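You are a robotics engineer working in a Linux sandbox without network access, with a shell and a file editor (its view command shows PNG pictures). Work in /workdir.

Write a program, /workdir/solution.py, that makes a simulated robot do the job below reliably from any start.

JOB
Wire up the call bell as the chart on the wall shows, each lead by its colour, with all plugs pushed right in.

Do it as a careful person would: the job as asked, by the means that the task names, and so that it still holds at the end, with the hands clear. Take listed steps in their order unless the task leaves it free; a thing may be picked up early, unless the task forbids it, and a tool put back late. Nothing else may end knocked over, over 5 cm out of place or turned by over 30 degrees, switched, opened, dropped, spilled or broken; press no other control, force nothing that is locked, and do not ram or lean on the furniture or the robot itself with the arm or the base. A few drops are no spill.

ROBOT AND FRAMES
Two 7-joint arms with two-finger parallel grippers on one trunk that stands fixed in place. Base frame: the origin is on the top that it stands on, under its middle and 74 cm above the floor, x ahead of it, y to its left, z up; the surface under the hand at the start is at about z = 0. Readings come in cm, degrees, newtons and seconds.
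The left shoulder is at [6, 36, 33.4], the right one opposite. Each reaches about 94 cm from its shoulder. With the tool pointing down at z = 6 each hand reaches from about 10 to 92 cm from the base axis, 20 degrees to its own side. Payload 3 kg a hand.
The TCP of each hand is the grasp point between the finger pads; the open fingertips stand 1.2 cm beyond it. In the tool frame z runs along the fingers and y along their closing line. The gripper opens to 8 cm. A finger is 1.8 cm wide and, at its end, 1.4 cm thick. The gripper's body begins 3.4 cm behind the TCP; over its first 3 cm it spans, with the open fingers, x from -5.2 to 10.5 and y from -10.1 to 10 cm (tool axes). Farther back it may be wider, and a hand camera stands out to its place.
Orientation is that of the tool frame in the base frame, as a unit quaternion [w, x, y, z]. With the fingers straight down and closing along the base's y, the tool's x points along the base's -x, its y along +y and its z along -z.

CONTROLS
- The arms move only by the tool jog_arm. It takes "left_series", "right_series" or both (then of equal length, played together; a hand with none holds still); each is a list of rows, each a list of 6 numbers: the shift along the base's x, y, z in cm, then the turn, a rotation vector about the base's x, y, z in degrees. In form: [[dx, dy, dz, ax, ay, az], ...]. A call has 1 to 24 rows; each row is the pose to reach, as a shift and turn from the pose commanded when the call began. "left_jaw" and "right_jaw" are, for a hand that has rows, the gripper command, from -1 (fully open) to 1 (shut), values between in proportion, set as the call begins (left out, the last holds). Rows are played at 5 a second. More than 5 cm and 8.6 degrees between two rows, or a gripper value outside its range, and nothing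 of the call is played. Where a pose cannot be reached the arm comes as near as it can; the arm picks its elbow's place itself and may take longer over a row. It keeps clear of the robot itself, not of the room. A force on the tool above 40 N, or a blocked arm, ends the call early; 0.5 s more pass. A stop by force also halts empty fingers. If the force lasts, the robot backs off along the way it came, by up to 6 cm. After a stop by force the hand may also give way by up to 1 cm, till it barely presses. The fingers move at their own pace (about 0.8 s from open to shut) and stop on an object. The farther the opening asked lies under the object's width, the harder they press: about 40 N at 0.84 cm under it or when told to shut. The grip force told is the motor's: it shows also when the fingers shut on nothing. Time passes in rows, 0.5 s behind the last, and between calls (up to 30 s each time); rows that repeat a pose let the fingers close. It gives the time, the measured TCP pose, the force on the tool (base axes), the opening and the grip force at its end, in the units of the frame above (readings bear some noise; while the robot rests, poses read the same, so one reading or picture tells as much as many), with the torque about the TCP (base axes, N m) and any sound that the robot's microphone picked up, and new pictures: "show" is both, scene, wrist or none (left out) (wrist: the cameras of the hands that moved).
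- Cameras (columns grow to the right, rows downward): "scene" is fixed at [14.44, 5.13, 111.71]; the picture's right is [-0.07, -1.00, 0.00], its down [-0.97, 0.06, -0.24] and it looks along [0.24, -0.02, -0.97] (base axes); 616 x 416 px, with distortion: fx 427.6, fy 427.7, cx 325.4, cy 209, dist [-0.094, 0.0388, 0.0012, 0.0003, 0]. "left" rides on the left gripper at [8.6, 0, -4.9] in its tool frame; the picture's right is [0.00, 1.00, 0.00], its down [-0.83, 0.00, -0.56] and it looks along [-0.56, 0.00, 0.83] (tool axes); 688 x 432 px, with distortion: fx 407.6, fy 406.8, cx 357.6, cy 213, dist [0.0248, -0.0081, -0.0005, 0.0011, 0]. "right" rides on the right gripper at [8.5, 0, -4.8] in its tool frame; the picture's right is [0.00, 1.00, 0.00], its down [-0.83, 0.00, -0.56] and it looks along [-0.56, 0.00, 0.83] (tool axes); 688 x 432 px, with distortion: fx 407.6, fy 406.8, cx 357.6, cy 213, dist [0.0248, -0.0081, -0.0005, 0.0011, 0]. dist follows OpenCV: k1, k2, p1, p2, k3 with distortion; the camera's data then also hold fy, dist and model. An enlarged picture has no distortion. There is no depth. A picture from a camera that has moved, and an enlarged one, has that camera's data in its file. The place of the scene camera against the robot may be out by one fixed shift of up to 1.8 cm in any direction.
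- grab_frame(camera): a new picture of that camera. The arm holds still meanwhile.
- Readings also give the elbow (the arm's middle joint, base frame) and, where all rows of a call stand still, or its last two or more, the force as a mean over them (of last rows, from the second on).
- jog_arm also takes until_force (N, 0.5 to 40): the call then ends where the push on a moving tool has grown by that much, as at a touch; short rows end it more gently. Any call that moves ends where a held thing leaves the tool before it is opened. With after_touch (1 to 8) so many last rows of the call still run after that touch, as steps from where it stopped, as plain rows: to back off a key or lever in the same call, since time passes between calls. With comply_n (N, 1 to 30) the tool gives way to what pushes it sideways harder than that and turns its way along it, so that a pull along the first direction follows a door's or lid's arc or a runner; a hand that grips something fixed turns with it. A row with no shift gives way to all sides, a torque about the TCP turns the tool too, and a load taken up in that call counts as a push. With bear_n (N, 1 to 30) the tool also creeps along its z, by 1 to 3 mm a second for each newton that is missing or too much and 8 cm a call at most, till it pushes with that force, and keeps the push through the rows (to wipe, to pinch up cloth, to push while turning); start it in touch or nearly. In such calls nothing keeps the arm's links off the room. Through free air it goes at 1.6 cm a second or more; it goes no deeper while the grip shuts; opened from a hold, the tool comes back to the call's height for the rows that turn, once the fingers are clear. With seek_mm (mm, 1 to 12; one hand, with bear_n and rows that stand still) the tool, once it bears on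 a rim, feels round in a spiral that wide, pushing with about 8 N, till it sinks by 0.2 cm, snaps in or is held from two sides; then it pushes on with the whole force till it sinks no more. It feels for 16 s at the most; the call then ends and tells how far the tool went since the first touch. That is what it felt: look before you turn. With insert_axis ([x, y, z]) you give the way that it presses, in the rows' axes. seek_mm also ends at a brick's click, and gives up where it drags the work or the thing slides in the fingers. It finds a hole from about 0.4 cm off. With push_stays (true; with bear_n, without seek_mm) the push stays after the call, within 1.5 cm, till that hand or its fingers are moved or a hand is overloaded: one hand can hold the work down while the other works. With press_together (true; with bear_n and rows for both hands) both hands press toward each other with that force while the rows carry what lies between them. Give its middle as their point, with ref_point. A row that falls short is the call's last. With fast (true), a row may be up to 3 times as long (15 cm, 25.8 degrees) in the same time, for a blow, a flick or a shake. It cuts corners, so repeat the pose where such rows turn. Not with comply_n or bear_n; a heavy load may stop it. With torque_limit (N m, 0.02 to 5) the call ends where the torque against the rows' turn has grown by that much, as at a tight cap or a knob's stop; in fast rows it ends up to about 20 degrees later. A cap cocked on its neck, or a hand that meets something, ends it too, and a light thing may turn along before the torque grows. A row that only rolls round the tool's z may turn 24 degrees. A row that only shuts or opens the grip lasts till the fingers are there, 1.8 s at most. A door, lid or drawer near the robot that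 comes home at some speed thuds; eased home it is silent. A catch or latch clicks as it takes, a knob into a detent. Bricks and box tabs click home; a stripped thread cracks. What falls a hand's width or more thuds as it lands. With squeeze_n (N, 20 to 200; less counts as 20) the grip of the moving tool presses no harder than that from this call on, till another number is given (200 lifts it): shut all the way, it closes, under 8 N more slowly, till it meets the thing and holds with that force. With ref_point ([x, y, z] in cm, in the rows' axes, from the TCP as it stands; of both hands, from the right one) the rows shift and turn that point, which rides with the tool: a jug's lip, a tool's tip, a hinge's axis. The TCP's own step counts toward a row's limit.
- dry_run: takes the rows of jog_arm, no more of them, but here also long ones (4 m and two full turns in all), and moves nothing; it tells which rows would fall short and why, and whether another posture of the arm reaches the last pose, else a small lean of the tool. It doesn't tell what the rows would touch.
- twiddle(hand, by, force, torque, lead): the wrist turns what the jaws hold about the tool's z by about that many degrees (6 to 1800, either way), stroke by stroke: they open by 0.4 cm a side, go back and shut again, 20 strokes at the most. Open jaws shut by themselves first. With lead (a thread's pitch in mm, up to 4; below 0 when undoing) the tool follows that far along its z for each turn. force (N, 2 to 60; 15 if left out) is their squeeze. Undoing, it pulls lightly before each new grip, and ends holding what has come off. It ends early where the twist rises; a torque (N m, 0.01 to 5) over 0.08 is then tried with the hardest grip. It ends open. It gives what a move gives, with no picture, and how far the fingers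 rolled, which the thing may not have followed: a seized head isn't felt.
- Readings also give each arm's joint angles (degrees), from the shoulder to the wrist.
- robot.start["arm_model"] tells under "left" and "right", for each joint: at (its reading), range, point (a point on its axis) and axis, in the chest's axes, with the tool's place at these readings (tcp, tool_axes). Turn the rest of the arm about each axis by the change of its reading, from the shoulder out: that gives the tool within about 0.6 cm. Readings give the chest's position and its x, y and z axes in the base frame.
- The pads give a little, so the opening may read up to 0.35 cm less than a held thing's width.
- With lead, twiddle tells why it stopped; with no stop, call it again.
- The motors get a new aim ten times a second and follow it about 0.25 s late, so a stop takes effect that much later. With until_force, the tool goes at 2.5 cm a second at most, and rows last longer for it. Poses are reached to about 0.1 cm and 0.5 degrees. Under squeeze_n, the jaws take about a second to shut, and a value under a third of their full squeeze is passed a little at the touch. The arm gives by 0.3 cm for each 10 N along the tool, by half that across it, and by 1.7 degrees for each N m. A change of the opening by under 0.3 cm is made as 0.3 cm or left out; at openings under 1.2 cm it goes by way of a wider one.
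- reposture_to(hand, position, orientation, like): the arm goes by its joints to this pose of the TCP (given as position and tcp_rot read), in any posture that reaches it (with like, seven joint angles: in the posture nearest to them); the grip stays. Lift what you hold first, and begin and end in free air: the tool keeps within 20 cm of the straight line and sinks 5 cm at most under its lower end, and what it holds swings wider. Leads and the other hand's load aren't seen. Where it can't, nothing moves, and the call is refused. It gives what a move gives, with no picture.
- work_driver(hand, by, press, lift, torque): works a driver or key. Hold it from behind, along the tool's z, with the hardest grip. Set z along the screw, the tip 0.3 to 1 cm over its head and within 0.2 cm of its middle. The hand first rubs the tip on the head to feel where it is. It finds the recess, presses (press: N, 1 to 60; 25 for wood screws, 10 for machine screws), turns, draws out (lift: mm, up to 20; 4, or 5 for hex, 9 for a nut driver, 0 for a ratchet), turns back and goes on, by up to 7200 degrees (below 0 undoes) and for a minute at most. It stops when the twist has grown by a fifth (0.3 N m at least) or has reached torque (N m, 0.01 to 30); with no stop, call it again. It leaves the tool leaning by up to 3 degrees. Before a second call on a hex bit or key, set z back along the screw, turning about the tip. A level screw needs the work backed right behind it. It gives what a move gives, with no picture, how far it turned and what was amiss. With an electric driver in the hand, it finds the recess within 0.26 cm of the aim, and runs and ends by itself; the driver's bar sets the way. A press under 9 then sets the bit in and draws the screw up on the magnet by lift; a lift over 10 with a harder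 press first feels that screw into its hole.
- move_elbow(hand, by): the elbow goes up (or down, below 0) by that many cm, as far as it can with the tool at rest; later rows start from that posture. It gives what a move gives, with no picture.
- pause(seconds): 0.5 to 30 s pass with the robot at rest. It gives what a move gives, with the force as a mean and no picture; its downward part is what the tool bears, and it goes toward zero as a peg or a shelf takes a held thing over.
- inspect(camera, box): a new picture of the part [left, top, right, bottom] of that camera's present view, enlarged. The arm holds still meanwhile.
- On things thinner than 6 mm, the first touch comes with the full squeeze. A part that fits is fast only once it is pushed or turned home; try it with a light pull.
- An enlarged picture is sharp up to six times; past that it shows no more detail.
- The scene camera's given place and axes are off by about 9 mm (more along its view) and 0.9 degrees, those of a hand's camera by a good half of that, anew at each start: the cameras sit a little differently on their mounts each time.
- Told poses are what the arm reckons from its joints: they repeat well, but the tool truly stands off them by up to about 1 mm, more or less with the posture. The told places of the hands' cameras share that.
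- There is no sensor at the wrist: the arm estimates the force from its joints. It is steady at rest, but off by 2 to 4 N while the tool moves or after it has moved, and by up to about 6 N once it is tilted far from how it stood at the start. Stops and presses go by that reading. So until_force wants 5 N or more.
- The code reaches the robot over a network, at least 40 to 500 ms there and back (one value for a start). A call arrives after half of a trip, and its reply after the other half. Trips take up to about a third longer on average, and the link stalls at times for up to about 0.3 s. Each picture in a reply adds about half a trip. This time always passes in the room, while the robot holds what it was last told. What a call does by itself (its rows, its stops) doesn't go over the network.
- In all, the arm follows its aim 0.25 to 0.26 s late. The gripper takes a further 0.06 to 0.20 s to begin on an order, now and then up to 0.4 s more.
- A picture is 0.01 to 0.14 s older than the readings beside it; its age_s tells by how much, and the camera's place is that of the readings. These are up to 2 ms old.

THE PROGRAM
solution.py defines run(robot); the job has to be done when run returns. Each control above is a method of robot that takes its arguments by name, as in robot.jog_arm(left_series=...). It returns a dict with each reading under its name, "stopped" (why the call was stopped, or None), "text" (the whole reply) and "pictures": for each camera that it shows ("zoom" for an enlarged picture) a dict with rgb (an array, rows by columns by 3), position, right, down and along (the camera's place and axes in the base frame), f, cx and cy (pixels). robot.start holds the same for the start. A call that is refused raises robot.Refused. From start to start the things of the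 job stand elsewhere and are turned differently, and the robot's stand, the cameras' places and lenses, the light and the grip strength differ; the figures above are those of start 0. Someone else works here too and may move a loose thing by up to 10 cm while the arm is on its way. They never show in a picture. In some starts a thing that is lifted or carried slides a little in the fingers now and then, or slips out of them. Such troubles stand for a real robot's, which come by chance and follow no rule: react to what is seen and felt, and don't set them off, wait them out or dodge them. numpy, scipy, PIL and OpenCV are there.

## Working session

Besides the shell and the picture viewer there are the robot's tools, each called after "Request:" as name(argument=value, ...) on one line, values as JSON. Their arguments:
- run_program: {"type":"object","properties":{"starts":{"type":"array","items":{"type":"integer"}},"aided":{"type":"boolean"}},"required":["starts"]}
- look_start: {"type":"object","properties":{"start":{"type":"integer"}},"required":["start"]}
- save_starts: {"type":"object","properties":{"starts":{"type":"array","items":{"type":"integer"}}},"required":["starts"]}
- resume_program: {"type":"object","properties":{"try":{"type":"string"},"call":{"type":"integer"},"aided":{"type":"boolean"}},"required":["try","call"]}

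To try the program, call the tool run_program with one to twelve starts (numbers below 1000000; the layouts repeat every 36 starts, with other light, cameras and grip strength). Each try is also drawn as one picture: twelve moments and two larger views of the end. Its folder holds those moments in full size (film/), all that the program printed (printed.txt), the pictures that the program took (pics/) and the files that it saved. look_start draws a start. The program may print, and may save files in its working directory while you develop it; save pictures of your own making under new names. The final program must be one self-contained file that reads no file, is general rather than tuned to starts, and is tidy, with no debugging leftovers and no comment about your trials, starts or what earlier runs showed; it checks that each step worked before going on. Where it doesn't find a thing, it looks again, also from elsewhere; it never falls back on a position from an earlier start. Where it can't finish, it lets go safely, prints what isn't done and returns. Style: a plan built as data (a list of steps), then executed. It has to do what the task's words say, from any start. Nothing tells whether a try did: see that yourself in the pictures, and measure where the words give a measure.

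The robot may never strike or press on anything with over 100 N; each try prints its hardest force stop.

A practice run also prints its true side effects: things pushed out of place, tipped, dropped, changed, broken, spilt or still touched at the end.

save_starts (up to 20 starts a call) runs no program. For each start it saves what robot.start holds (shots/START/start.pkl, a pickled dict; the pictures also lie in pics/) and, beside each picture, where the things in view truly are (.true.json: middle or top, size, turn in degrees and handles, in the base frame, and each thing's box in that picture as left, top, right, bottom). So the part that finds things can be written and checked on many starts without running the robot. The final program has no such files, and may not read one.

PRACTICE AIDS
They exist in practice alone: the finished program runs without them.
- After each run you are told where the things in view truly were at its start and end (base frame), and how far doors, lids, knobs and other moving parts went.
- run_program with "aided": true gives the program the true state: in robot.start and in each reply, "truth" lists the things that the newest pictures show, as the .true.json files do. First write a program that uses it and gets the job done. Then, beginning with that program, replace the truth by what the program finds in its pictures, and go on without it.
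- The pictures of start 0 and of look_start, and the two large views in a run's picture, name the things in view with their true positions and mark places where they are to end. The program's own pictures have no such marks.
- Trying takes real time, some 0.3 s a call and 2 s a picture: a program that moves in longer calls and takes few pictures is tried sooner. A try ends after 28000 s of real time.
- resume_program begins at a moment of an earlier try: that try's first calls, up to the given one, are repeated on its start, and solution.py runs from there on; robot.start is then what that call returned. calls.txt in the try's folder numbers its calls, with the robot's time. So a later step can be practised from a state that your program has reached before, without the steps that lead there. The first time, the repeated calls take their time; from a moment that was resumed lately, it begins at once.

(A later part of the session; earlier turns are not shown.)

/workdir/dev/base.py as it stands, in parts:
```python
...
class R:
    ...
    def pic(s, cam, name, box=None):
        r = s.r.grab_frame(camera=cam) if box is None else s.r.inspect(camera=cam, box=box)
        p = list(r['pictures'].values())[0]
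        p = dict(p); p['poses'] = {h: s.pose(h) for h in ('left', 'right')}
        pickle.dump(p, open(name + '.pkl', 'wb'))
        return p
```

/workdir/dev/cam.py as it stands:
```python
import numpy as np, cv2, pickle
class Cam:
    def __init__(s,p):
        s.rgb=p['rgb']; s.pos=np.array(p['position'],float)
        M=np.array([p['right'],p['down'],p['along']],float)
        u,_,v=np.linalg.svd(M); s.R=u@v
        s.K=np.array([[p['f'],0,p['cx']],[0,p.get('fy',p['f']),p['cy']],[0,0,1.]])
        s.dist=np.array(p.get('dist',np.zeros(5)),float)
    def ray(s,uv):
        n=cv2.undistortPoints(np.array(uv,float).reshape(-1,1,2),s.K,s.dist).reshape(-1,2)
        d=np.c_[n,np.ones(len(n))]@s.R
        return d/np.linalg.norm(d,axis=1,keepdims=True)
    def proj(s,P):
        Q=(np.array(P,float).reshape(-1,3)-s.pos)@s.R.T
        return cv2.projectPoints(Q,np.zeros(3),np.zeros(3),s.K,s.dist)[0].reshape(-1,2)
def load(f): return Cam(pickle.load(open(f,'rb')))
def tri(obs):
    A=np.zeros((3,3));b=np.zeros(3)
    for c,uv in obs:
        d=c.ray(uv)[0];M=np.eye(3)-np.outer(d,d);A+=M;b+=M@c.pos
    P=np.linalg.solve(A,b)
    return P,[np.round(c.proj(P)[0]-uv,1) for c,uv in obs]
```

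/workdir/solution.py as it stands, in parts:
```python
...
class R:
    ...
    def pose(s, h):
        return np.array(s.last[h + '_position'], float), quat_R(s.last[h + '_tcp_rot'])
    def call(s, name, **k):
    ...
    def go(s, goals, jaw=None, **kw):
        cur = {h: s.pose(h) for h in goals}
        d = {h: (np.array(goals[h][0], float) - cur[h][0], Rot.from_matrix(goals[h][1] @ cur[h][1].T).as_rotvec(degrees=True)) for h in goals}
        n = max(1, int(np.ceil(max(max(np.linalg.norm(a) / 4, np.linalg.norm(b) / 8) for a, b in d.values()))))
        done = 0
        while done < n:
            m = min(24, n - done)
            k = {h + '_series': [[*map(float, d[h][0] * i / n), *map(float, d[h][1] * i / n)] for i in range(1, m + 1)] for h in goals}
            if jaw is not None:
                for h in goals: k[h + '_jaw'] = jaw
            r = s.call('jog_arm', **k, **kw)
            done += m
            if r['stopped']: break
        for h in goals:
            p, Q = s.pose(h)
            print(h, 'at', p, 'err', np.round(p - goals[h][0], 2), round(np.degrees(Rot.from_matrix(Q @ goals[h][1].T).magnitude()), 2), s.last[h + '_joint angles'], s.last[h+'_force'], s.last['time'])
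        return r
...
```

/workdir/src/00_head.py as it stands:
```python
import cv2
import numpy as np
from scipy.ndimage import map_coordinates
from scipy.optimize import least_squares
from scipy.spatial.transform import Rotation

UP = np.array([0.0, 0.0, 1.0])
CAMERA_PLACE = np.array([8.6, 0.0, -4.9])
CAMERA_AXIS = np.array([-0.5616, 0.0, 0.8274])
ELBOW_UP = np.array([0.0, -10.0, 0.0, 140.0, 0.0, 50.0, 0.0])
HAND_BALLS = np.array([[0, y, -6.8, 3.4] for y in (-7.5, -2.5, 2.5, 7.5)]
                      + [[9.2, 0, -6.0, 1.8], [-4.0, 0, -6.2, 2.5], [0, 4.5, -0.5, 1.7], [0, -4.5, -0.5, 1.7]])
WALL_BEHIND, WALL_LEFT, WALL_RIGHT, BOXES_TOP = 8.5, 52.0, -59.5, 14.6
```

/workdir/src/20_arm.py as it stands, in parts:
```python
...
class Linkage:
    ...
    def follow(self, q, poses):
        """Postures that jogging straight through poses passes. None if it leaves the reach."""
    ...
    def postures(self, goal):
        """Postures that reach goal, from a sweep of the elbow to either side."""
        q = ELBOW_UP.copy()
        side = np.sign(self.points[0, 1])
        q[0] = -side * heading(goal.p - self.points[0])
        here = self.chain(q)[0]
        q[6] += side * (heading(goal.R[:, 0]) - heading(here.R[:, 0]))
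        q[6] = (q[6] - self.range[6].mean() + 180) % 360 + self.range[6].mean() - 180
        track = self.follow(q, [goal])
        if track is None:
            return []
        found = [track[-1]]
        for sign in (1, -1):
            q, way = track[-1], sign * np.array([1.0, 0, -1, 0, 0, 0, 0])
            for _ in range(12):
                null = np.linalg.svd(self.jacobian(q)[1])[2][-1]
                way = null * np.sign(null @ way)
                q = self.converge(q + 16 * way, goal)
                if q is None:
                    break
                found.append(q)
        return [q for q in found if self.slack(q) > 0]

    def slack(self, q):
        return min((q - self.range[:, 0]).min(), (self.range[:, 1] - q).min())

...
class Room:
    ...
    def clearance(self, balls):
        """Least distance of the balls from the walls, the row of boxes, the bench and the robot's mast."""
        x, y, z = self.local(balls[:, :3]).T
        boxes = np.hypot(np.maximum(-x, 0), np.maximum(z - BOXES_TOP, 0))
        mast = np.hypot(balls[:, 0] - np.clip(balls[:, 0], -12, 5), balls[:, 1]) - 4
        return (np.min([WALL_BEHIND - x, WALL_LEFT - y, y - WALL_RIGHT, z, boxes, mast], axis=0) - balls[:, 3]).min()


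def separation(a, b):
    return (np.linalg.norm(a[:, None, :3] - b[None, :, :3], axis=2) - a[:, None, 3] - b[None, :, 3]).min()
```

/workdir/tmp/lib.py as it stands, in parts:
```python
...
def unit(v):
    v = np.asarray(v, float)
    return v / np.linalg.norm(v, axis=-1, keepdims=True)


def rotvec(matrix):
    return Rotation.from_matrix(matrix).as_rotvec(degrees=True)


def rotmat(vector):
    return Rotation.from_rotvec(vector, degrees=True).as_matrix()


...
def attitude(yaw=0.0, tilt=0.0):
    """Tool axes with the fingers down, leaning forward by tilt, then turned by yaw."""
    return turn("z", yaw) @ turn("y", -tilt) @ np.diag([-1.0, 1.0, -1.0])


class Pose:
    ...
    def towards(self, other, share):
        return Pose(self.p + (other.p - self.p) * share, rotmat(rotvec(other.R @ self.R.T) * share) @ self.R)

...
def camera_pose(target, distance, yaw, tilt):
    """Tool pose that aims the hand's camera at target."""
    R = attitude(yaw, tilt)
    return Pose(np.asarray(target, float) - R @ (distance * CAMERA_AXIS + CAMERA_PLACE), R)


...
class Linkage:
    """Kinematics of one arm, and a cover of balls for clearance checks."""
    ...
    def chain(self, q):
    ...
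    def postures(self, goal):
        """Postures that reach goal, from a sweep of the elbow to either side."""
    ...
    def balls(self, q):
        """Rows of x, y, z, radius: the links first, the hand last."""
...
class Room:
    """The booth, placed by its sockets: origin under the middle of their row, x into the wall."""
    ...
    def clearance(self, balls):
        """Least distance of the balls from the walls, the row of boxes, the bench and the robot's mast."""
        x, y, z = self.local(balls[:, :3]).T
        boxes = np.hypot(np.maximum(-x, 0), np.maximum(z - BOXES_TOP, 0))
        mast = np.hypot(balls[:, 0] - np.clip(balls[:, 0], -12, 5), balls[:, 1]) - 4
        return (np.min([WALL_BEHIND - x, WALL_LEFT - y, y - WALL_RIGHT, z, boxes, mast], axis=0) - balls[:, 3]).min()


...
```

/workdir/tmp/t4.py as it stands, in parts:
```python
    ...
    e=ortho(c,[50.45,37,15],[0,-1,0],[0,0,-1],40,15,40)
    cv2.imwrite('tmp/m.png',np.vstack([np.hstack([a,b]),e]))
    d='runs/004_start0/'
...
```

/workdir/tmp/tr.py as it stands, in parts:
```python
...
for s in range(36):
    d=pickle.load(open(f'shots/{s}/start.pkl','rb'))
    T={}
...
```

```bash
cd /workdir; cat > tmp/t7.py <<'E'
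import sys,pickle,time; sys.path.insert(0,'tmp')
from lib import *
st=pickle.load(open('shots/0/start.pkl','rb'))
L=Linkage(st,'left'); room=Room((50.45,2.5,0))
L.slack=lambda q:1
for p in ([45,0,5.8],[45,14,5.8],[33,0,2.1],[33,-20,2.1]):
    print(p)
    for q in sorted(L.postures(Pose(p,attitude(0,23))),key=lambda q:q[0]):
        if abs(q[0])<100 and abs(q[1])<90: print('  ',np.round(q),np.round(L.chain(q)[1][3]),round(room.clearance(L.balls(q)[:10]),1))
E
python3 tmp/t7.py
```

```text
[45, 0, 5.8]
   [ -34.   87.   78.  133. -118.   84.  103.] [37. 47. 34.] -6.2
   [ -31.   76.   75.  132. -113.   75.  106.] [37. 45. 39.] -4.4
   [ -28.   66.   71.  132. -108.   66.  109.] [36. 43. 44.] -1.9
   [ -23.   56.   66.  131. -103.   57.  112.] [35. 40. 48.] 1.2
   [-17.  47.  59. 131. -98.  48. 113.] [33. 37. 52.] 4.6
   [-10.  40.  52. 130. -94.  41. 114.] [31. 34. 54.] 6.7
   [ -1.  34.  42. 130. -90.  34. 114.] [29. 31. 56.] 6.7
   [  8.  30.  32. 130. -86.  28. 114.] [27. 29. 57.] 6.7
   [ 18.  28.  22. 131. -82.  24. 113.] [26. 26. 58.] 6.8
   [ 28.  26.  11. 131. -78.  19. 112.] [24. 24. 58.] 6.9
   [ 39.  26.   1. 132. -73.  15. 110.] [22. 23. 58.] 7.1
   [ 49.  26.  -9. 132. -68.  12. 107.] [21. 21. 58.] 7.4
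   [ 58.  27. -18. 133. -61.   8. 103.] [19. 19. 58.] 7.3
   [ 66.  28. -26. 135. -53.   5.  97.] [18. 18. 58.] 5.3
   [ 72.  29. -31. 136. -42.   3.  89.] [17. 17. 58.] 3.7
   [ 77.  30. -34. 138. -31.   1.  80.] [15. 16. 57.] 2.3
   [ 81.  31. -36. 139. -19.   0.  70.] [14. 15. 57.] 1.3
   [ 83.  32. -36. 139.  -7.  -0.  60.] [13. 14. 57.] 0.4
   [ 86.  33. -36. 139.   6.  -0.  51.] [13. 14. 56.] -0.3
   [ 88.  34. -37. 139.  18.   0.  41.] [12. 13. 56.] -1.0
   [ 91.  36. -37. 138.  30.   1.  31.] [11. 12. 55.] -1.7
   [ 94.  38. -39. 136.  42.   3.  22.] [10. 11. 55.] -2.3
   [ 98.  40. -42. 134.  54.   6.  13.] [ 8. 10. 54.] -4.6
[45, 14, 5.8]
   [ -60.   82.   76.  149. -122.   76.   95.] [29. 59. 36.] -15.7
   [ -57.   71.   74.  148. -118.   67.   99.] [29. 57. 42.] -13.5
   [ -53.   60.   72.  147. -114.   58.  103.] [29. 54. 47.] -10.4
   [ -48.   50.   68.  146. -111.   49.  107.] [29. 50. 52.] -7.0
   [ -42.   40.   63.  145. -109.   40.  111.] [28. 46. 55.] -3.4
   [ -34.   33.   55.  145. -107.   32.  114.] [27. 42. 57.] 0.2
   [ -25.   27.   46.  144. -106.   26.  117.] [26. 39. 59.] 3.4
   [ -14.   24.   36.  143. -105.   21.  119.] [25. 36. 60.] 6.1
   [  -4.   21.   26.  143. -105.   17.  121.] [25. 34. 60.] 6.1
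   [   7.   20.   15.  142. -104.   13.  123.] [24. 32. 60.] 6.0
   [  18.   19.    4.  142. -105.   10.  125.] [23. 30. 60.] 5.9
   [  29.   20.   -7.  141. -105.    7.  128.] [22. 28. 60.] 5.7
   [  40.   21.  -17.  140. -106.    4.  131.] [22. 26. 60.] 5.6
   [  50.   22.  -27.  139. -109.    0.  136.] [21. 24. 60.] 5.4
   [  58.   25.  -34.  137. -114.   -3.  143.] [20. 22. 59.] 5.2
   [  62.   27.  -38.  135. -122.   -6.  154.] [20. 21. 59.] 5.3
   [  64.   28.  -39.  132. -132.   -7.  165.] [20. 20. 58.] 5.8
   [  65.   29.  -38.  130. -142.   -8.  177.] [19. 19. 58.] 6.7
   [  66.   30.  -36.  128. -152.   -8.  189.] [19. 18. 57.] 6.2
   [  66.   30.  -34.  127. -163.   -9.  201.] [19. 18. 57.] 5.5
   [  66.   30.  -32.  127. -173.   -9.  213.] [19. 18. 57.] 5.2
   [  66.   30.  -30.  126. -183.   -9.  225.] [19. 17. 57.] 5.4
   [  66.   30.  -28.  127. -194.   -9.  237.] [19. 17. 57.] 5.0
   [  67.   30.  -26.  128. -204.   -9.  249.] [18. 17. 57.] 4.6
   [  68.   30.  -25.  130. -214.   -8.  261.] [18. 17. 57.] 4.2
[33, 0, 2.1]
   [ -27.   81.   72.  144. -120.   83.  121.] [38. 44. 36.] -2.8
   [ -23.   70.   70.  143. -115.   74.  125.] [37. 41. 42.] -0.3
   [ -19.   60.   66.  142. -110.   65.  128.] [36. 38. 46.] 2.8
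   [ -13.   50.   61.  141. -106.   56.  131.] [34. 35. 50.] 6.1
   [  -6.   42.   55.  141. -103.   47.  133.] [31. 32. 54.] 9.4
   [   3.   36.   46.  140. -100.   40.  135.] [29. 29. 56.] 9.5
   [ 13.  31.  37. 140. -97.  34. 136.] [26. 26. 57.] 9.5
   [ 23.  28.  27. 140. -95.  29. 137.] [24. 24. 58.] 9.5
   [ 34.  26.  16. 140. -93.  24. 137.] [22. 22. 58.] 9.5
   [ 45.  25.   6. 140. -91.  20. 137.] [20. 21. 58.] 9.0
   [ 55.  25.  -5. 140. -88.  16. 137.] [18. 19. 59.] 6.8
   [ 66.  26. -16. 140. -85.  11. 137.] [17. 18. 58.] 4.6
   [ 77.  28. -26. 140. -81.   7. 135.] [14. 16. 58.] 2.5
   [ 86.  30. -35. 141. -75.   3. 132.] [12. 15. 57.] 0.6
   [ 93.  32. -41. 142. -67.  -1. 126.] [10. 14. 57.] -0.5
   [ 97.  34. -44. 144. -56.  -4. 117.] [ 9. 13. 56.] -1.5
[33, -20, 2.1]
   [   7.   84.   73.  109. -110.   83.  119.] [37. 24. 34.] 7.9
   [  10.   75.   67.  108. -103.   75.  121.] [35. 23. 39.] 9.2
   [ 15.  66.  60. 108. -96.  67. 122.] [34. 21. 42.] 9.5
   [ 20.  59.  52. 108. -90.  59. 123.] [32. 20. 45.] 9.5
   [ 27.  53.  44. 108. -83.  52. 122.] [29. 18. 48.] 9.5
   [ 35.  48.  34. 108. -76.  45. 121.] [26. 16. 50.] 9.5
   [ 43.  44.  25. 109. -69.  40. 119.] [24. 15. 51.] 7.2
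   [ 51.  42.  15. 109. -62.  35. 116.] [21. 13. 52.] 4.3
   [ 60.  41.   6. 110. -55.  30. 113.] [19. 12. 52.] 1.8
   [ 69.  40.  -3. 111. -47.  26. 108.] [16. 11. 52.] -0.5
   [ 77.  41. -11. 112. -38.  23. 103.] [14. 10. 52.] -2.3
   [ 84.  42. -18. 113. -28.  21.  97.] [11.  9. 52.] -3.5
   [ 91.  44. -24. 114. -17.  19.  89.] [ 9.  9. 51.] -5.4
   [ 96.  46. -29. 114.  -6.  18.  81.] [ 7.  8. 50.] -8.2
```

```bash
cd /workdir; cat > tmp/t8.py <<'E'
import sys; sys.path.insert(0,'dev')
from cam import *
ims=[]
for s in (12,6,25,33):
    c=Cam(pickle.load(open(f'shots/{s}/start.pkl','rb'))['pictures']['scene']); im=cv2.resize(c.rgb[:,:,::-1],None,fx=1.4,fy=1.4)
    for z in range(0,90,10):
        for x,col in((0,(0,0,255)),(-10,(0,255,0))):
            u=c.proj([x,0,z])[0]*1.4
            if np.abs(u).max()<2000: cv2.circle(im,tuple(int(a) for a in u),3,col,-1); cv2.putText(im,str(z),(int(u[0])+4,int(u[1])),0,.4,col)
    u=c.proj([10,0,0])[0]*1.4; cv2.circle(im,tuple(int(a) for a in u),3,(255,0,255),-1)
    ims.append(im[200:,:700])
cv2.imwrite('tmp/m.png',np.vstack([np.hstack(ims[:2]),np.hstack(ims[2:])]))
E
python3 tmp/t8.py
```

```text
(no output)
```

View /workdir/tmp/m.png

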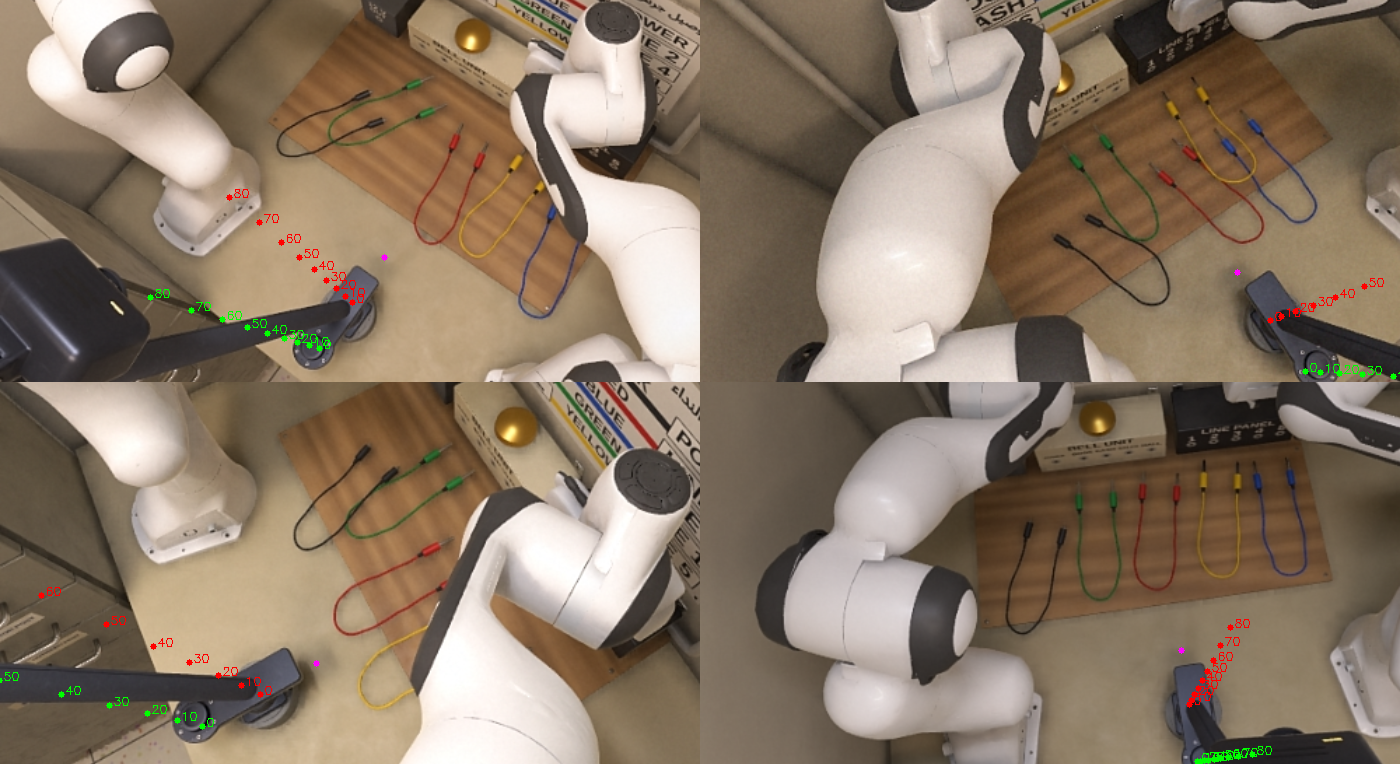

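```bash
cd /workdir; python3 - <<'E'
s=open('src/20_arm.py').read()
s=s.replace("mast = np.hypot(balls[:, 0] - np.clip(balls[:, 0], -12, 5), balls[:, 1]) - 4","mast = np.linalg.norm(balls[:, None, :3] - MAST[:, :3], axis=2) - MAST[:, 3]")
s=s.replace("z, boxes, mast], axis=0)","z, boxes, mast.min(1)], axis=0)")
s=s.replace("for _ in range(12):","for _ in range(22):").replace("q + 16 * way","q + 12 * way")
open('src/20_arm.py','w').write(s)
s=open('src/00_head.py').read()
s+="MAST = np.array([[1, 0, 6, 8], [-2, 0, 20, 5], [-5, 0, 32, 5], [-8, 0, 44, 5], [-11, 0, 56, 5], [-14, 0, 68, 6], [-15, 0, 85, 13]])\n"
open('src/00_head.py','w').write(s)
E
cat src/00_head.py src/10_geom.py src/20_arm.py > tmp/lib.py; cat > tmp/t6.py <<'E'
import sys,pickle,time; sys.path.insert(0,'tmp')
from lib import *
st=pickle.load(open('shots/0/start.pkl','rb'))
A={h:Linkage(st,h) for h in('left','right')}
room=Room((50.45,2.5,0))
t=time.time()
L=A['left']
for tilt,yaw in ((23,-30),(23,-15),(23,0),(23,15),(23,30),(0,30)):
  print('tilt',tilt,'yaw',yaw)
  for x in (27,32,38,44,48):
    row=[]
    for y in (-32,-25,-15,-8,0,5,10,15,20,26,32):
        qs=L.postures(Pose([x,y,2.1 if x<43 else 5.8],attitude(yaw,tilt)))
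        sc=[(L.slack(q),q) for q in qs if room.clearance(L.balls(q)[:10])>1]
        if sc:
            b=max(sc,key=lambda s:s[0]); row.append(f"{b[0]:3.0f}/{b[1][0]:4.0f}")
        else: row.append('   --   ')
    print(x,' | '.join(row))
print(time.time()-t)
E
python3 tmp/t6.py
```

```text
tilt 23 yaw -30
27  48/  83 |  43/  85 |  31/  94 |    --    |   9/ -21 |   6/ -26 |    --    |    --    |    --    |    --    |    --   
32  47/  74 |  45/  76 |  32/  82 |  21/  91 |    --    |    --    |   1/ -24 |    --    |    --    |    --    |    --   
38  44/  69 |  47/  65 |  36/  66 |  32/  91 |  13/  72 |   8/  64 |   2/  51 |    --    |    --    |    --    |  19/  22
44  44/  63 |  53/  52 |  44/  47 |  41/  95 |  21/  62 |  17/  54 |  13/  42 |  10/  28 |    --    |    --    |  28/  -7
48  40/  59 |  50/  58 |  48/  91 |  49/  96 |  47/  98 |  20/  45 |  16/  33 |  14/  23 |  12/   3 |    --    |  34/ -11
tilt 23 yaw -15
27  33/  83 |  31/  89 |  37/ 104 |  29/ 106 |    --    |    --    |    --    |    --    |    --    |    --    |    --   
32  43/  84 |  44/  89 |  37/  93 |  29/ 103 |   0/ -18 |    --    |    --    |    --    |    --    |    --    |    --   
38  42/  74 |  49/  83 |  39/  79 |  33/  97 |    --    |   3/ -20 |    --    |    --    |    --    |    --    |    --   
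44  43/  64 |  52/  72 |  45/  96 |  40/  97 |  40/ 100 |  21/  72 |    --    |    --    |    --    |   5/  13 |    --   
48  39/  61 |  50/  59 |  48/  92 |  46/  96 |  45/  98 |  42/  98 |  19/  55 |  15/  46 |  12/  33 |   9/  10 |    --   
tilt 23 yaw 0
27  20/  82 |  18/  88 |  24/ 102 |  33/ 113 |  21/ 114 |    --    |    --    |    --    |    --    |    --    |    --   
32  29/  83 |  29/  89 |  38/ 100 |  36/ 106 |  29/ 109 |    --    |    --    |    --    |    --    |    --    |    --   
38  39/  83 |  41/  88 |  45/  94 |  37/  98 |  30/  98 |    --    |    --    |    --    |    --    |    --    |    --   
44  40/  73 |  48/  82 |  51/  96 |  43/  98 |  39/ 101 |  36/ 103 |   4/ -31 |   2/ -30 |    --    |    --    |    --   
48  36/  61 |  46/  74 |  51/  89 |  46/  95 |  42/  97 |  41/ 100 |  38/  93 |   8/ -30 |    --    |    --    |   9/  14
tilt 23 yaw 15
27   8/  82 |   7/  87 |  14/ 102 |  23/ 113 |  23/ 119 |  15/ 119 |  10/ 113 |    --    |    --    |    --    |    --   
32  20/  88 |  17/  88 |  20/  97 |  31/ 107 |  27/ 113 |  23/ 114 |    --    |    --    |    --    |    --    |    --   
38  25/  83 |  27/  88 |  33/  95 |  41/ 100 |  32/ 103 |  28/ 102 |  24/  90 |    --    |    --    |    --    |    --   
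44  33/  82 |  42/  92 |  46/  95 |  50/  99 |  38/ 102 |  34/ 105 |  31/ 104 |  26/  84 |    --    |    --    |    --   
48  31/  70 |  41/  83 |  49/  91 |  52/  95 |  44/  98 |  39/ 100 |  36/  98 |  34/ 100 |    --    |    --    |    --   
tilt 23 yaw 30
27    --    |    --    |   5/ 102 |  10/ 110 |  17/ 118 |  18/ 122 |  11/ 121 |   6/ 113 |    --    |    --    |    --   
32   5/  82 |   6/  87 |  10/  97 |  16/ 105 |  30/ 114 |  23/ 116 |  19/ 116 |  12/ 103 |    --    |    --    |    --   
38  13/  81 |  15/  87 |  16/  91 |  24/  98 |  35/ 104 |  29/ 106 |  24/ 104 |  23/  98 |    --    |    --    |    --   
44  25/  83 |  29/  91 |  33/  96 |  36/  98 |  41/ 104 |  34/ 105 |  29/ 106 |  27/ 106 |  23/  94 |    --    |    --   
48  20/  68 |  32/  87 |  42/  96 |  47/  98 |  46/ 100 |  40/ 102 |  35/ 100 |  32/  99 |  30/  99 |  24/  66 |    --   
tilt 0 yaw 30
27  24/  83 |  32/  88 |  51/ 103 |  41/ 112 |  30/ 119 |  24/ 120 |  19/ 123 |  14/ 117 |  11/   4 |   3/ -22 |    --   
32  35/  89 |  40/  89 |  55/  98 |  45/ 101 |  34/ 108 |  29/ 115 |  23/ 115 |  19/ 117 |  15/ 108 |  12/  76 |  11/ -27
38  35/  79 |  43/  84 |  55/  87 |  51/  95 |  41/ 102 |  35/ 104 |  30/ 104 |  26/ 104 |  22/ 102 |  19/ 101 |  17/  89
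44  33/  69 |  44/  79 |  55/  83 |  57/  87 |  47/ 100 |  41/ 102 |  36/ 104 |  32/ 105 |  28/ 104 |  26/ 104 |  24/  96
48  25/  58 |  42/  70 |  54/  74 |  60/  71 |  52/  95 |  47/  98 |  42/  99 |  39/ 103 |  35/  99 |  32/  96 |  31/  92
8.659901142120361
```

```bash
cd /workdir; df -h . | tail -1; cat > src/30_view.py <<'E'


# ---------------------------------------------------------------- pictures

class View:
    """A picture with its camera. mount corrects the camera's told place: shift (cm), then turn (degrees)."""

    def __init__(self, picture, mount=np.zeros(6)):
        self.picture = picture
        self.rgb = picture["rgb"].astype(np.float32)
        u, _, v = np.linalg.svd(np.array([picture["right"], picture["down"], picture["along"]], float))
        self.told = np.array(picture["position"], float), u @ v
        self.focal = np.array([picture["f"], picture.get("fy", picture["f"])], float)
        self.centre = np.array([picture["cx"], picture["cy"]], float)
        self.dist = np.array(picture.get("dist", np.zeros(5)), float)
        self.remount(mount)

    def remount(self, mount):
        place, axes = self.told
        self.eye, self.axes = place + mount[:3] @ axes, rotmat(mount[3:]) @ axes
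        return self

    def project(self, points):
        local = (np.asarray(points, float) - self.eye) @ self.axes.T
        depth = np.maximum(local[..., 2], 1e-3)
        x, y = np.clip(local[..., 0] / depth, -1.6, 1.6), np.clip(local[..., 1] / depth, -1.6, 1.6)
        k1, k2, p1, p2, k3 = self.dist
        r2 = x * x + y * y
        radial = 1 + r2 * (k1 + r2 * (k2 + r2 * k3))
        bent = np.stack([x * radial + 2 * p1 * x * y + p2 * (r2 + 2 * x * x),
                         y * radial + p1 * (r2 + 2 * y * y) + 2 * p2 * x * y], -1)
        return bent * self.focal + self.centre

    def rays(self, pixels):
        flat = (np.asarray(pixels, float).reshape(-1, 1, 2) - self.centre) / self.focal
        flat = cv2.undistortPoints(flat, np.eye(3), self.dist).reshape(-1, 2)
        return unit(np.c_[flat, np.ones(len(flat))] @ self.axes)

    def shows(self, points, margin=4):
        pixels = self.project(points)
        return ((pixels > margin) & (pixels < np.array(self.rgb.shape[1::-1]) - 1 - margin)).all(-1)

    def colours(self, pixels):
        pixels = np.asarray(pixels, np.float32)
        return cv2.remap(self.rgb, pixels[..., 0], pixels[..., 1], cv2.INTER_LINEAR, borderMode=cv2.BORDER_REPLICATE)

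    def flatten(self, corner, across, down, size, scale):
        """The picture laid on a plane at scale pixels a cm, each pixel's place, and where the camera sees it."""
        u, v = np.meshgrid(np.arange(int(size[0] * scale)) / scale, np.arange(int(size[1] * scale)) / scale)
        points = np.asarray(corner, float) + u[..., None] * across + v[..., None] * down
        return self.colours(self.project(points)), points, self.shows(points, 1)
E
cat > src/40_hand.py <<'E'


# ---------------------------------------------------------------- hands

class Setback(Exception):
    """A step did not work; it may work when tried afresh."""


class Hand:
    def __init__(self, rig, side):
        self.rig, self.side, self.sign = rig, side, 1 if side == "left" else -1
        self.arm = Linkage(rig.robot.start, side)
        self.mount = np.zeros(6)
        self.rest = Pose([28, 37 * self.sign, 60], attitude())
        self.ready = Pose([34, 0, 32], attitude())

    @property
    def other(self):
        return self.rig.hands["right" if self.side == "left" else "left"]

    def reading(self, name):
        return np.array(self.rig.state[f"{self.side}_{name}"], float)

    @property
    def pose(self):
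        return Pose(self.reading("position"), Rotation.from_quat(np.roll(self.reading("tcp_rot"), -1)).as_matrix())

    @property
    def joints(self):
        return self.reading("joint angles")

    def look(self, around=None, width=None):
        """A new picture; enlarged so that it spans width cm about the point around, if that is given."""
        if around is None:
            reply = self.rig.call("grab_frame", camera=self.side)
        else:
            view = self.expected_view()
            size = np.array(view.rgb.shape[1::-1], float)
            half = size / 2 * np.clip(width * view.focal[0] / np.linalg.norm(around - view.eye) / size[0], 1 / 6, 1)
            middle = np.clip(view.project(around), half, size - half)
            box = [int(round(v)) for v in np.r_[middle - half, middle + half]]
            reply = self.rig.call("inspect", camera=self.side, box=box)
        return View(next(iter(reply["pictures"].values())), self.mount)

    def expected_view(self):
        """The camera as it stands now, without taking a picture."""
        start = self.rig.robot.start
        then = Pose(start[f"{self.side}_position"],
                    Rotation.from_quat(np.roll(start[f"{self.side}_tcp_rot"], -1)).as_matrix())
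        picture, now = dict(start["pictures"][self.side]), self.pose
        moved = now.R @ then.R.T
        picture["position"] = now.p + moved @ (picture["position"] - then.p)
        for name in ("right", "down", "along"):
            picture[name] = moved @ picture[name]
        return View(picture, self.mount)

    def jog(self, *poses, step=3.0, opening=None, settle=2, **options):
        """Straight moves through poses. Returns the reply of the last call."""
        rows, here = [], self.pose
        for goal in poses:
            shift, angle = here.gap(goal)
            count = int(max(shift / step, angle / 6)) + 1
            rows += [here.towards(goal, i / count) for i in range(1, count + 1)]
            here = goal
        rows += [here] * settle
        if opening is not None:
            options[f"{self.side}_jaw"] = float(np.clip(1 - opening / 4, -1, 1))
        base = self.pose
        for first in range(0, len(rows), 24):
            part = rows[first:first + 24]
            series = [[*map(float, row.p - base.p), *map(float, rotvec(row.R @ base.R.T))] for row in part]
            reply = self.rig.call("jog_arm", **{f"{self.side}_series": series}, **options)
            if reply["stopped"]:
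                break
            base = part[-1]
        return reply

    def move(self, *poses, **options):
        """A jog that has to arrive."""
        reply = self.jog(*poses, **options)
        shift, angle = self.pose.gap(poses[-1])
        if reply["stopped"] or shift > 0.6 or angle > 2.5:
            raise Setback(f"the {self.side} hand did not get to its place ({reply['stopped'] or 'out of reach'})")

    def set_jaws(self, opening):
        self.rig.call("jog_arm", **{f"{self.side}_series": [[0.0] * 6] * 3,
                                    f"{self.side}_jaw": float(np.clip(1 - opening / 4, -1, 1))})

    def room_for(self, track, low=False):
        """How comfortable a run of postures is: above 0 it keeps off joint limits, the room and the other arm."""
        others, worst = self.other.arm.balls(self.other.joints), np.inf
        for q in track:
            balls = self.arm.balls(q)
            free = min(self.rig.room.clearance(balls[:LINK_BALLS] if low else balls), separation(balls, others) - 2)
            worst = min(worst, self.arm.slack(q) - 3, 6 * free)
        return worst

    def best_posture(self, first, then=(), low=False):
        """The posture at first from which jogging on through then is most comfortable, with its comfort."""
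        best = (-np.inf, None)
        ranked = sorted(((self.room_for([q], low), q) for q in self.arm.postures(first)), key=lambda pair: -pair[0])
        for comfort, q in ranked[:12]:
            if comfort > max(best[0], 0):
                track = self.arm.follow(q, then)
                comfort = self.room_for(track, low) if track else -np.inf
                if comfort > best[0]:
                    best = (comfort, q)
        return best

    def swing(self, goal, q=None):
        """Through free air to goal by the joints, by way of the ready pose where the direct way is tight."""
        if q is None:
            q = self.best_posture(goal)[1]
        if q is None:
            raise Setback(f"the {self.side} arm has no posture for {np.round(goal.p)}")
        now = self.joints
        routes = [[q]] + [[via, q] for via in self.arm.postures(self.ready)[::2] if self.room_for([via]) > 0]
        for route in sorted(routes, key=lambda route: np.linalg.norm(np.diff([now] + route, axis=0), axis=1).sum()):
            legs = [np.linspace(a, b, int(np.abs(b - a).max() / 4) + 2)[1:] for a, b in zip([now] + route, route)]
            if self.room_for(np.vstack(legs)) > min(0.0, self.room_for([now]) - 1):
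                break
        else:
            raise Setback(f"the {self.side} arm has no free way to {np.round(goal.p)}")
        for posture in route:
            pose = goal if posture is q else self.ready
            quat = np.roll(Rotation.from_matrix(pose.R).as_quat(), 1)
            reply = self.rig.call("reposture_to", hand=self.side, position=pose.p.tolist(),
                                  orientation=quat.tolist(), like=posture.tolist())
            if reply["stopped"]:
                raise Setback(f"the {self.side} arm was stopped ({reply['stopped']})")
        self.move(goal)

    def park(self):
        if self.pose.gap(self.rest)[0] > 2:
            upright = [q for q in self.arm.postures(self.rest) if self.room_for([q]) > 0]
            self.swing(self.rest, min(upright, key=lambda q: abs(q[0]) + abs(q[2])) if upright else None)


class Rig:
    """The robot with its latest readings."""

    def __init__(self, robot):
        self.robot, self.state, self.room = robot, robot.start, Room()
        self.hands = {side: Hand(self, side) for side in ("left", "right")}

    def call(self, name, **arguments):
        try:
            reply = getattr(self.robot, name)(**arguments)
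        except self.robot.Refused as why:
            raise Setback(f"{name} was refused: {why}")
        if "left_position" in reply:
            self.state = reply
        return reply
E
echo "LINK_BALLS = 10" >> src/00_head.py
cat > dev/rec.py <<'E'


# ---- development recorder
import pickle, os, sys, time
_N = [0]
_call = Rig.call
def _logged(self, name, **k):
    r = _call(self, name, **k)
    _N[0] += 1
    h = k.get('hand') or k.get('camera') or ('left' if 'left_series' in k else 'right')
    if h not in ('left', 'right'): h = 'left'
    if name not in ('grab_frame', 'inspect'):
        ex = {a: b for a, b in k.items() if not a.endswith('series') and a not in ('hand', 'position', 'orientation', 'like')}
        print(f"#{_N[0]} t={r.get('time')} {name} {h} {len(k.get(h + '_series', []))} {ex} -> p={r.get(h + '_position')} F={r.get(h + '_force')} o={r.get(h + '_opening')} g={r.get(h + '_grip_force')} q={np.round(r.get(h + '_joint angles', [0])).astype(int).tolist()}",
              ('DEV %.0f' % np.abs(np.array(k['like']) - r[h + '_joint angles']).max()) if 'like' in k else '', r.get('stopped') or '')
        extra = [l for l in r['text'].split('\n') if not l.startswith(('time', 'left_', 'right_', 'chest', 'head')) and 'joints allow' not in l]
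        if extra: print('     ', extra)
    for c, p in (r.get('pictures') or {}).items():
        f = sys._getframe(1); tags = []
        while f and len(tags) < 4:
            tags.append(f.f_code.co_name); f = f.f_back
        tag = [t for t in tags if t not in ('look', '<listcomp>', '<genexpr>')][0]
        q = dict(p); q['png'] = cv2.imencode('.png', p['rgb'])[1]; del q['rgb']
        q['state'] = {a: b for a, b in r.items() if a != 'pictures'}; q['side'] = h
        q['mount'] = self.hands[h].mount.copy(); q['room'] = (self.room.origin, self.room.yaw)
        pickle.dump(q, open(f'v{_N[0]:04d}_{h[0]}_{tag}.pkl', 'wb'))
        print(f"#{_N[0]} picture {h} {tag}")
    return r
Rig.call = _logged
E
cat > dev/e4.py <<'E'
def run(robot):
    rig = Rig(robot)
    for hand in rig.hands.values():
        hand.move(Pose([38, hand.pose.p[1], 36], attitude()))
    for hand in rig.hands.values():
        hand.park()
    for hand in rig.hands.values():
        s = -hand.sign
        for y, d, yaw, tilt in [(14, 34, 0, 0), (16, 28, 35, 10), (8, 28, -30, 10), (2, 21, 0, 25), (20, 21, 0, 25)]:
            hand.swing(camera_pose([50, 2.5 + s * y, 5], d, s * yaw, tilt))
            survey(hand)
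        hand.swing(Pose([26, 2.5 + s * 14, 24], attitude(0, 0)))
        over(hand)
        if hand.side == 'left':
            hand.swing(Pose([35, -2, 46], attitude(0, 36)))
            chart(hand)
        hand.park()
def survey(hand): hand.look()
def over(hand): hand.look()
def chart(hand): hand.look()
E
cat src/*.py dev/rec.py dev/e4.py > solution.py; cat > tmp/fake.py <<'E'
import sys,pickle,numpy as np,os
src=open('solution.py').read(); G={}; exec(src,G)
class Fake:
    class Refused(Exception): pass
    def __init__(s,n):
        s.start=pickle.load(open(f'/workdir/shots/{n}/start.pkl','rb')); s.st=dict(s.start); s.A={h:G['Linkage'](s.start,h) for h in('left','right')}
    def set(s,h,q):
        p=s.A[h].chain(np.array(q))[0]; s.st=dict(s.st); s.st['pictures']={}
        s.st[h+'_position']=np.round(p.p,2).tolist(); s.st[h+'_tcp_rot']=np.roll(G['Rotation'].from_matrix(p.R).as_quat(),1); s.st[h+'_joint angles']=q; return s.st
    def reposture_to(s,hand,position,orientation,like): return s.set(hand,like)
    def jog_arm(s,**k):
        h='left' if 'left_series' in k else 'right'; q=np.array(s.st[h+'_joint angles']); p=s.A[h].chain(q)[0]
        return s.set(h,s.A[h].follow(q,[G['Pose'](p.p+r[:3],G['rotmat'](r[3:])@p.R) for r in k[h+'_series']])[-1])
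    def grab_frame(s,camera):
        r=dict(s.st); r['pictures']={camera:s.start['pictures'][camera]}; return r
os.chdir('tmp'); os.makedirs('f',exist_ok=True); os.chdir('f')
for n in sys.argv[1:]: G['run'](Fake(int(n)))
E
time python3 tmp/fake.py 1 | grep -v -e jog_arm -e picture | cut -c1-200
```

```text
/dev/vda        252G  1.6G   80G   2% /
#3 t=0.0 reposture_to left 0 {} -> p=[28.0, 37.0, 60.0] F=[0.0, 0.0, 0.0] o=8.0 g=0.1 q=[-3, -52, 0, 121, 0, 111, -3] DEV 0 
#5 t=0.0 reposture_to right 0 {} -> p=[28.0, -37.0, 60.0] F=[0.0, 0.0, 0.0] o=8.0 g=0.1 q=[-3, -52, 0, 121, 0, 111, -3] DEV 0 
#7 t=0.0 reposture_to left 0 {} -> p=[33.98, 0.03, 32.0] F=[0.0, 0.0, 0.0] o=8.0 g=0.1 q=[52, -15, 0, 137, 0, 58, 52] DEV 0 
#8 t=0.0 reposture_to left 0 {} -> p=[39.51, -11.5, 28.23] F=[0.0, 0.0, 0.0] o=8.0 g=0.1 q=[103, 13, -51, 115, 12, 57, 46] DEV 0 
#11 t=0.0 reposture_to left 0 {} -> p=[41.65, -7.65, 21.75] F=[0.0, 0.0, 0.0] o=8.0 g=0.1 q=[-17, 21, 69, 128, -37, 39, 42] DEV 0 
#14 t=0.0 reposture_to left 0 {} -> p=[41.18, -10.59, 21.75] F=[0.0, 0.0, 0.0] o=8.0 g=0.1 q=[113, 26, -61, 119, 17, 48, 73] DEV 0 
#17 t=0.0 reposture_to left 0 {} -> p=[41.83, 0.5, 14.96] F=[0.0, 0.0, 0.0] o=8.0 g=0.1 q=[92, 11, -47, 144, -43, 14, 87] DEV 0 
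#20 t=0.0 reposture_to left 0 {} -> p=[41.83, -17.5, 14.96] F=[0.0, 0.0, 0.0] o=8.0 g=0.1 q=[89, 30, -32, 116, -15, 27, 75] DEV 0 
#23 t=0.0 reposture_to left 0 {} -> p=[26.0, -11.5, 24.0] F=[0.0, 0.0, 0.0] o=8.0 g=0.1 q=[-14, 9, 82, 131, -12, 48, 76] DEV 0 
#26 t=0.0 reposture_to left 0 {} -> p=[35.0, -2.0, 46.0] F=[0.0, 0.0, 0.0] o=8.0 g=0.1 q=[17, -34, 38, 135, -11, 51, 59] DEV 0 
#29 t=0.0 reposture_to left 0 {} -> p=[28.0, 37.0, 60.0] F=[0.0, 0.0, 0.0] o=8.0 g=0.1 q=[-3, -52, 0, 121, 0, 111, -3] DEV 0 
#31 t=0.0 reposture_to right 0 {} -> p=[39.51, 16.5, 28.23] F=[0.0, 0.0, 0.0] o=8.0 g=0.1 q=[88, 18, -34, 105, 12, 60, 50] DEV 0 
#34 t=0.0 reposture_to right 0 {} -> p=[41.65, 12.66, 21.75] F=[0.0, 0.0, 0.0] o=8.0 g=0.1 q=[23, 16, 32, 121, -19, 37, 33] DEV 0 
#37 t=0.0 reposture_to right 0 {} -> p=[41.18, 15.59, 21.75] F=[0.0, 0.0, 0.0] o=8.0 g=0.1 q=[101, 28, -47, 109, 13, 51, 79] DEV 0 
#40 t=0.0 reposture_to right 0 {} -> p=[41.83, 4.5, 14.96] F=[0.0, 0.0, 0.0] o=8.0 g=0.1 q=[96, 18, -46, 138, -28, 16, 79] DEV 0 
#43 t=0.0 reposture_to right 0 {} -> p=[41.83, 22.5, 14.96] F=[0.0, 0.0, 0.0] o=8.0 g=0.1 q=[85, 35, -26, 105, -15, 32, 77] DEV 0 
#46 t=0.0 reposture_to right 0 {} -> p=[26.0, 16.5, 24.0] F=[0.0, 0.0, 0.0] o=8.0 g=0.1 q=[110, 11, -42, 122, 10, 50, 62] DEV 0 
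#49 t=0.0 reposture_to right 0 {} -> p=[28.0, -37.0, 60.0] F=[0.0, 0.0, 0.0] o=8.0 g=0.1 q=[-3, -52, 0, 121, 0, 111, -3] DEV 0 
real	0m2.123s
user	0m1.915s
sys	0m0.156s
```

```bash
cd /workdir; python3 - <<'E'
s=open('src/40_hand.py').read()
a=s.index("    def best_posture"); b=s.index("    def swing")
s=s[:a]+'''    def best_posture(self, first, then=(), low=False):
        """A comfortable posture at first, for jogging on through then: its comfort and itself, or None."""
        def merit(comfort, q):
            return min(comfort, 20) - 0.03 * np.abs(q - self.joints).max() - 0.05 * abs(q[0] - ELBOW_INWARD)

        best = (-np.inf, -np.inf, None)
        starts = [(self.room_for([q], low), q) for q in self.arm.postures(first)]
        for comfort, q in sorted(starts, key=lambda start: -merit(*start)):
            if comfort > 0 and merit(comfort, q) > best[0]:
                track = self.arm.follow(q, then)
                comfort = self.room_for(track, low) if track else -np.inf
                if comfort > 0 and merit(comfort, q) > best[0]:
                    best = (merit(comfort, q), comfort, q)
        return best[1:]

'''+s[b:]
open('src/40_hand.py','w').write(s)
E
echo "ELBOW_INWARD = 88.0" >> src/00_head.py; cat src/*.py dev/rec.py dev/e4.py > solution.py; python3 tmp/fake.py 1 | grep -v -e jog_arm -e picture | cut -c1-200 | sed 's/F=.*q=//'
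```

```text
#3 t=0.0 reposture_to left 0 {} -> p=[28.0, 37.0, 60.0] [-3, -52, 0, 121, 0, 111, -3] DEV 0 
#5 t=0.0 reposture_to right 0 {} -> p=[28.0, -37.0, 60.0] [-3, -52, 0, 121, 0, 111, -3] DEV 0 
#7 t=0.0 reposture_to left 0 {} -> p=[39.51, -11.5, 28.23] [88, 10, -34, 115, 7, 56, 50] DEV 0 
#10 t=0.0 reposture_to left 0 {} -> p=[41.65, -7.66, 21.75] [84, 9, -33, 130, 4, 33, 14] DEV 0 
#13 t=0.0 reposture_to left 0 {} -> p=[41.18, -10.59, 21.75] [86, 16, -32, 119, -2, 46, 87] DEV 0 
#16 t=0.0 reposture_to left 0 {} -> p=[41.83, 0.5, 14.96] [92, 11, -47, 144, -43, 14, 87] DEV 0 
#19 t=0.0 reposture_to left 0 {} -> p=[41.83, -17.5, 14.96] [89, 30, -32, 116, -15, 27, 75] DEV 0 
#22 t=0.0 reposture_to left 0 {} -> p=[26.0, -11.5, 24.0] [84, 1, -17, 132, 1, 47, 67] DEV 0 
#25 t=0.0 reposture_to left 0 {} -> p=[35.0, -2.0, 46.0] [31, -29, 26, 134, -22, 53, 67] DEV 0 
#28 t=0.0 reposture_to left 0 {} -> p=[28.0, 37.0, 60.0] [-3, -52, 0, 121, 0, 111, -3] DEV 0 
#30 t=0.0 reposture_to right 0 {} -> p=[39.51, 16.5, 28.23] [88, 18, -34, 105, 12, 60, 50] DEV 0 
#33 t=0.0 reposture_to right 0 {} -> p=[41.65, 12.66, 21.75] [86, 16, -32, 122, 8, 36, 14] DEV 0 
#36 t=0.0 reposture_to right 0 {} -> p=[41.18, 15.59, 21.75] [87, 23, -32, 109, 3, 50, 86] DEV 0 
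#39 t=0.0 reposture_to right 0 {} -> p=[41.83, 4.5, 14.96] [89, 16, -40, 138, -34, 17, 83] DEV 0 
#42 t=0.0 reposture_to right 0 {} -> p=[41.83, 22.5, 14.96] [91, 37, -32, 105, -8, 32, 72] DEV 0 
#45 t=0.0 reposture_to right 0 {} -> p=[26.0, 16.5, 24.0] [86, 9, -17, 122, 3, 49, 67] DEV 0 
#48 t=0.0 reposture_to right 0 {} -> p=[28.0, -37.0, 60.0] [-3, -52, 0, 121, 0, 111, -3] DEV 0 
```

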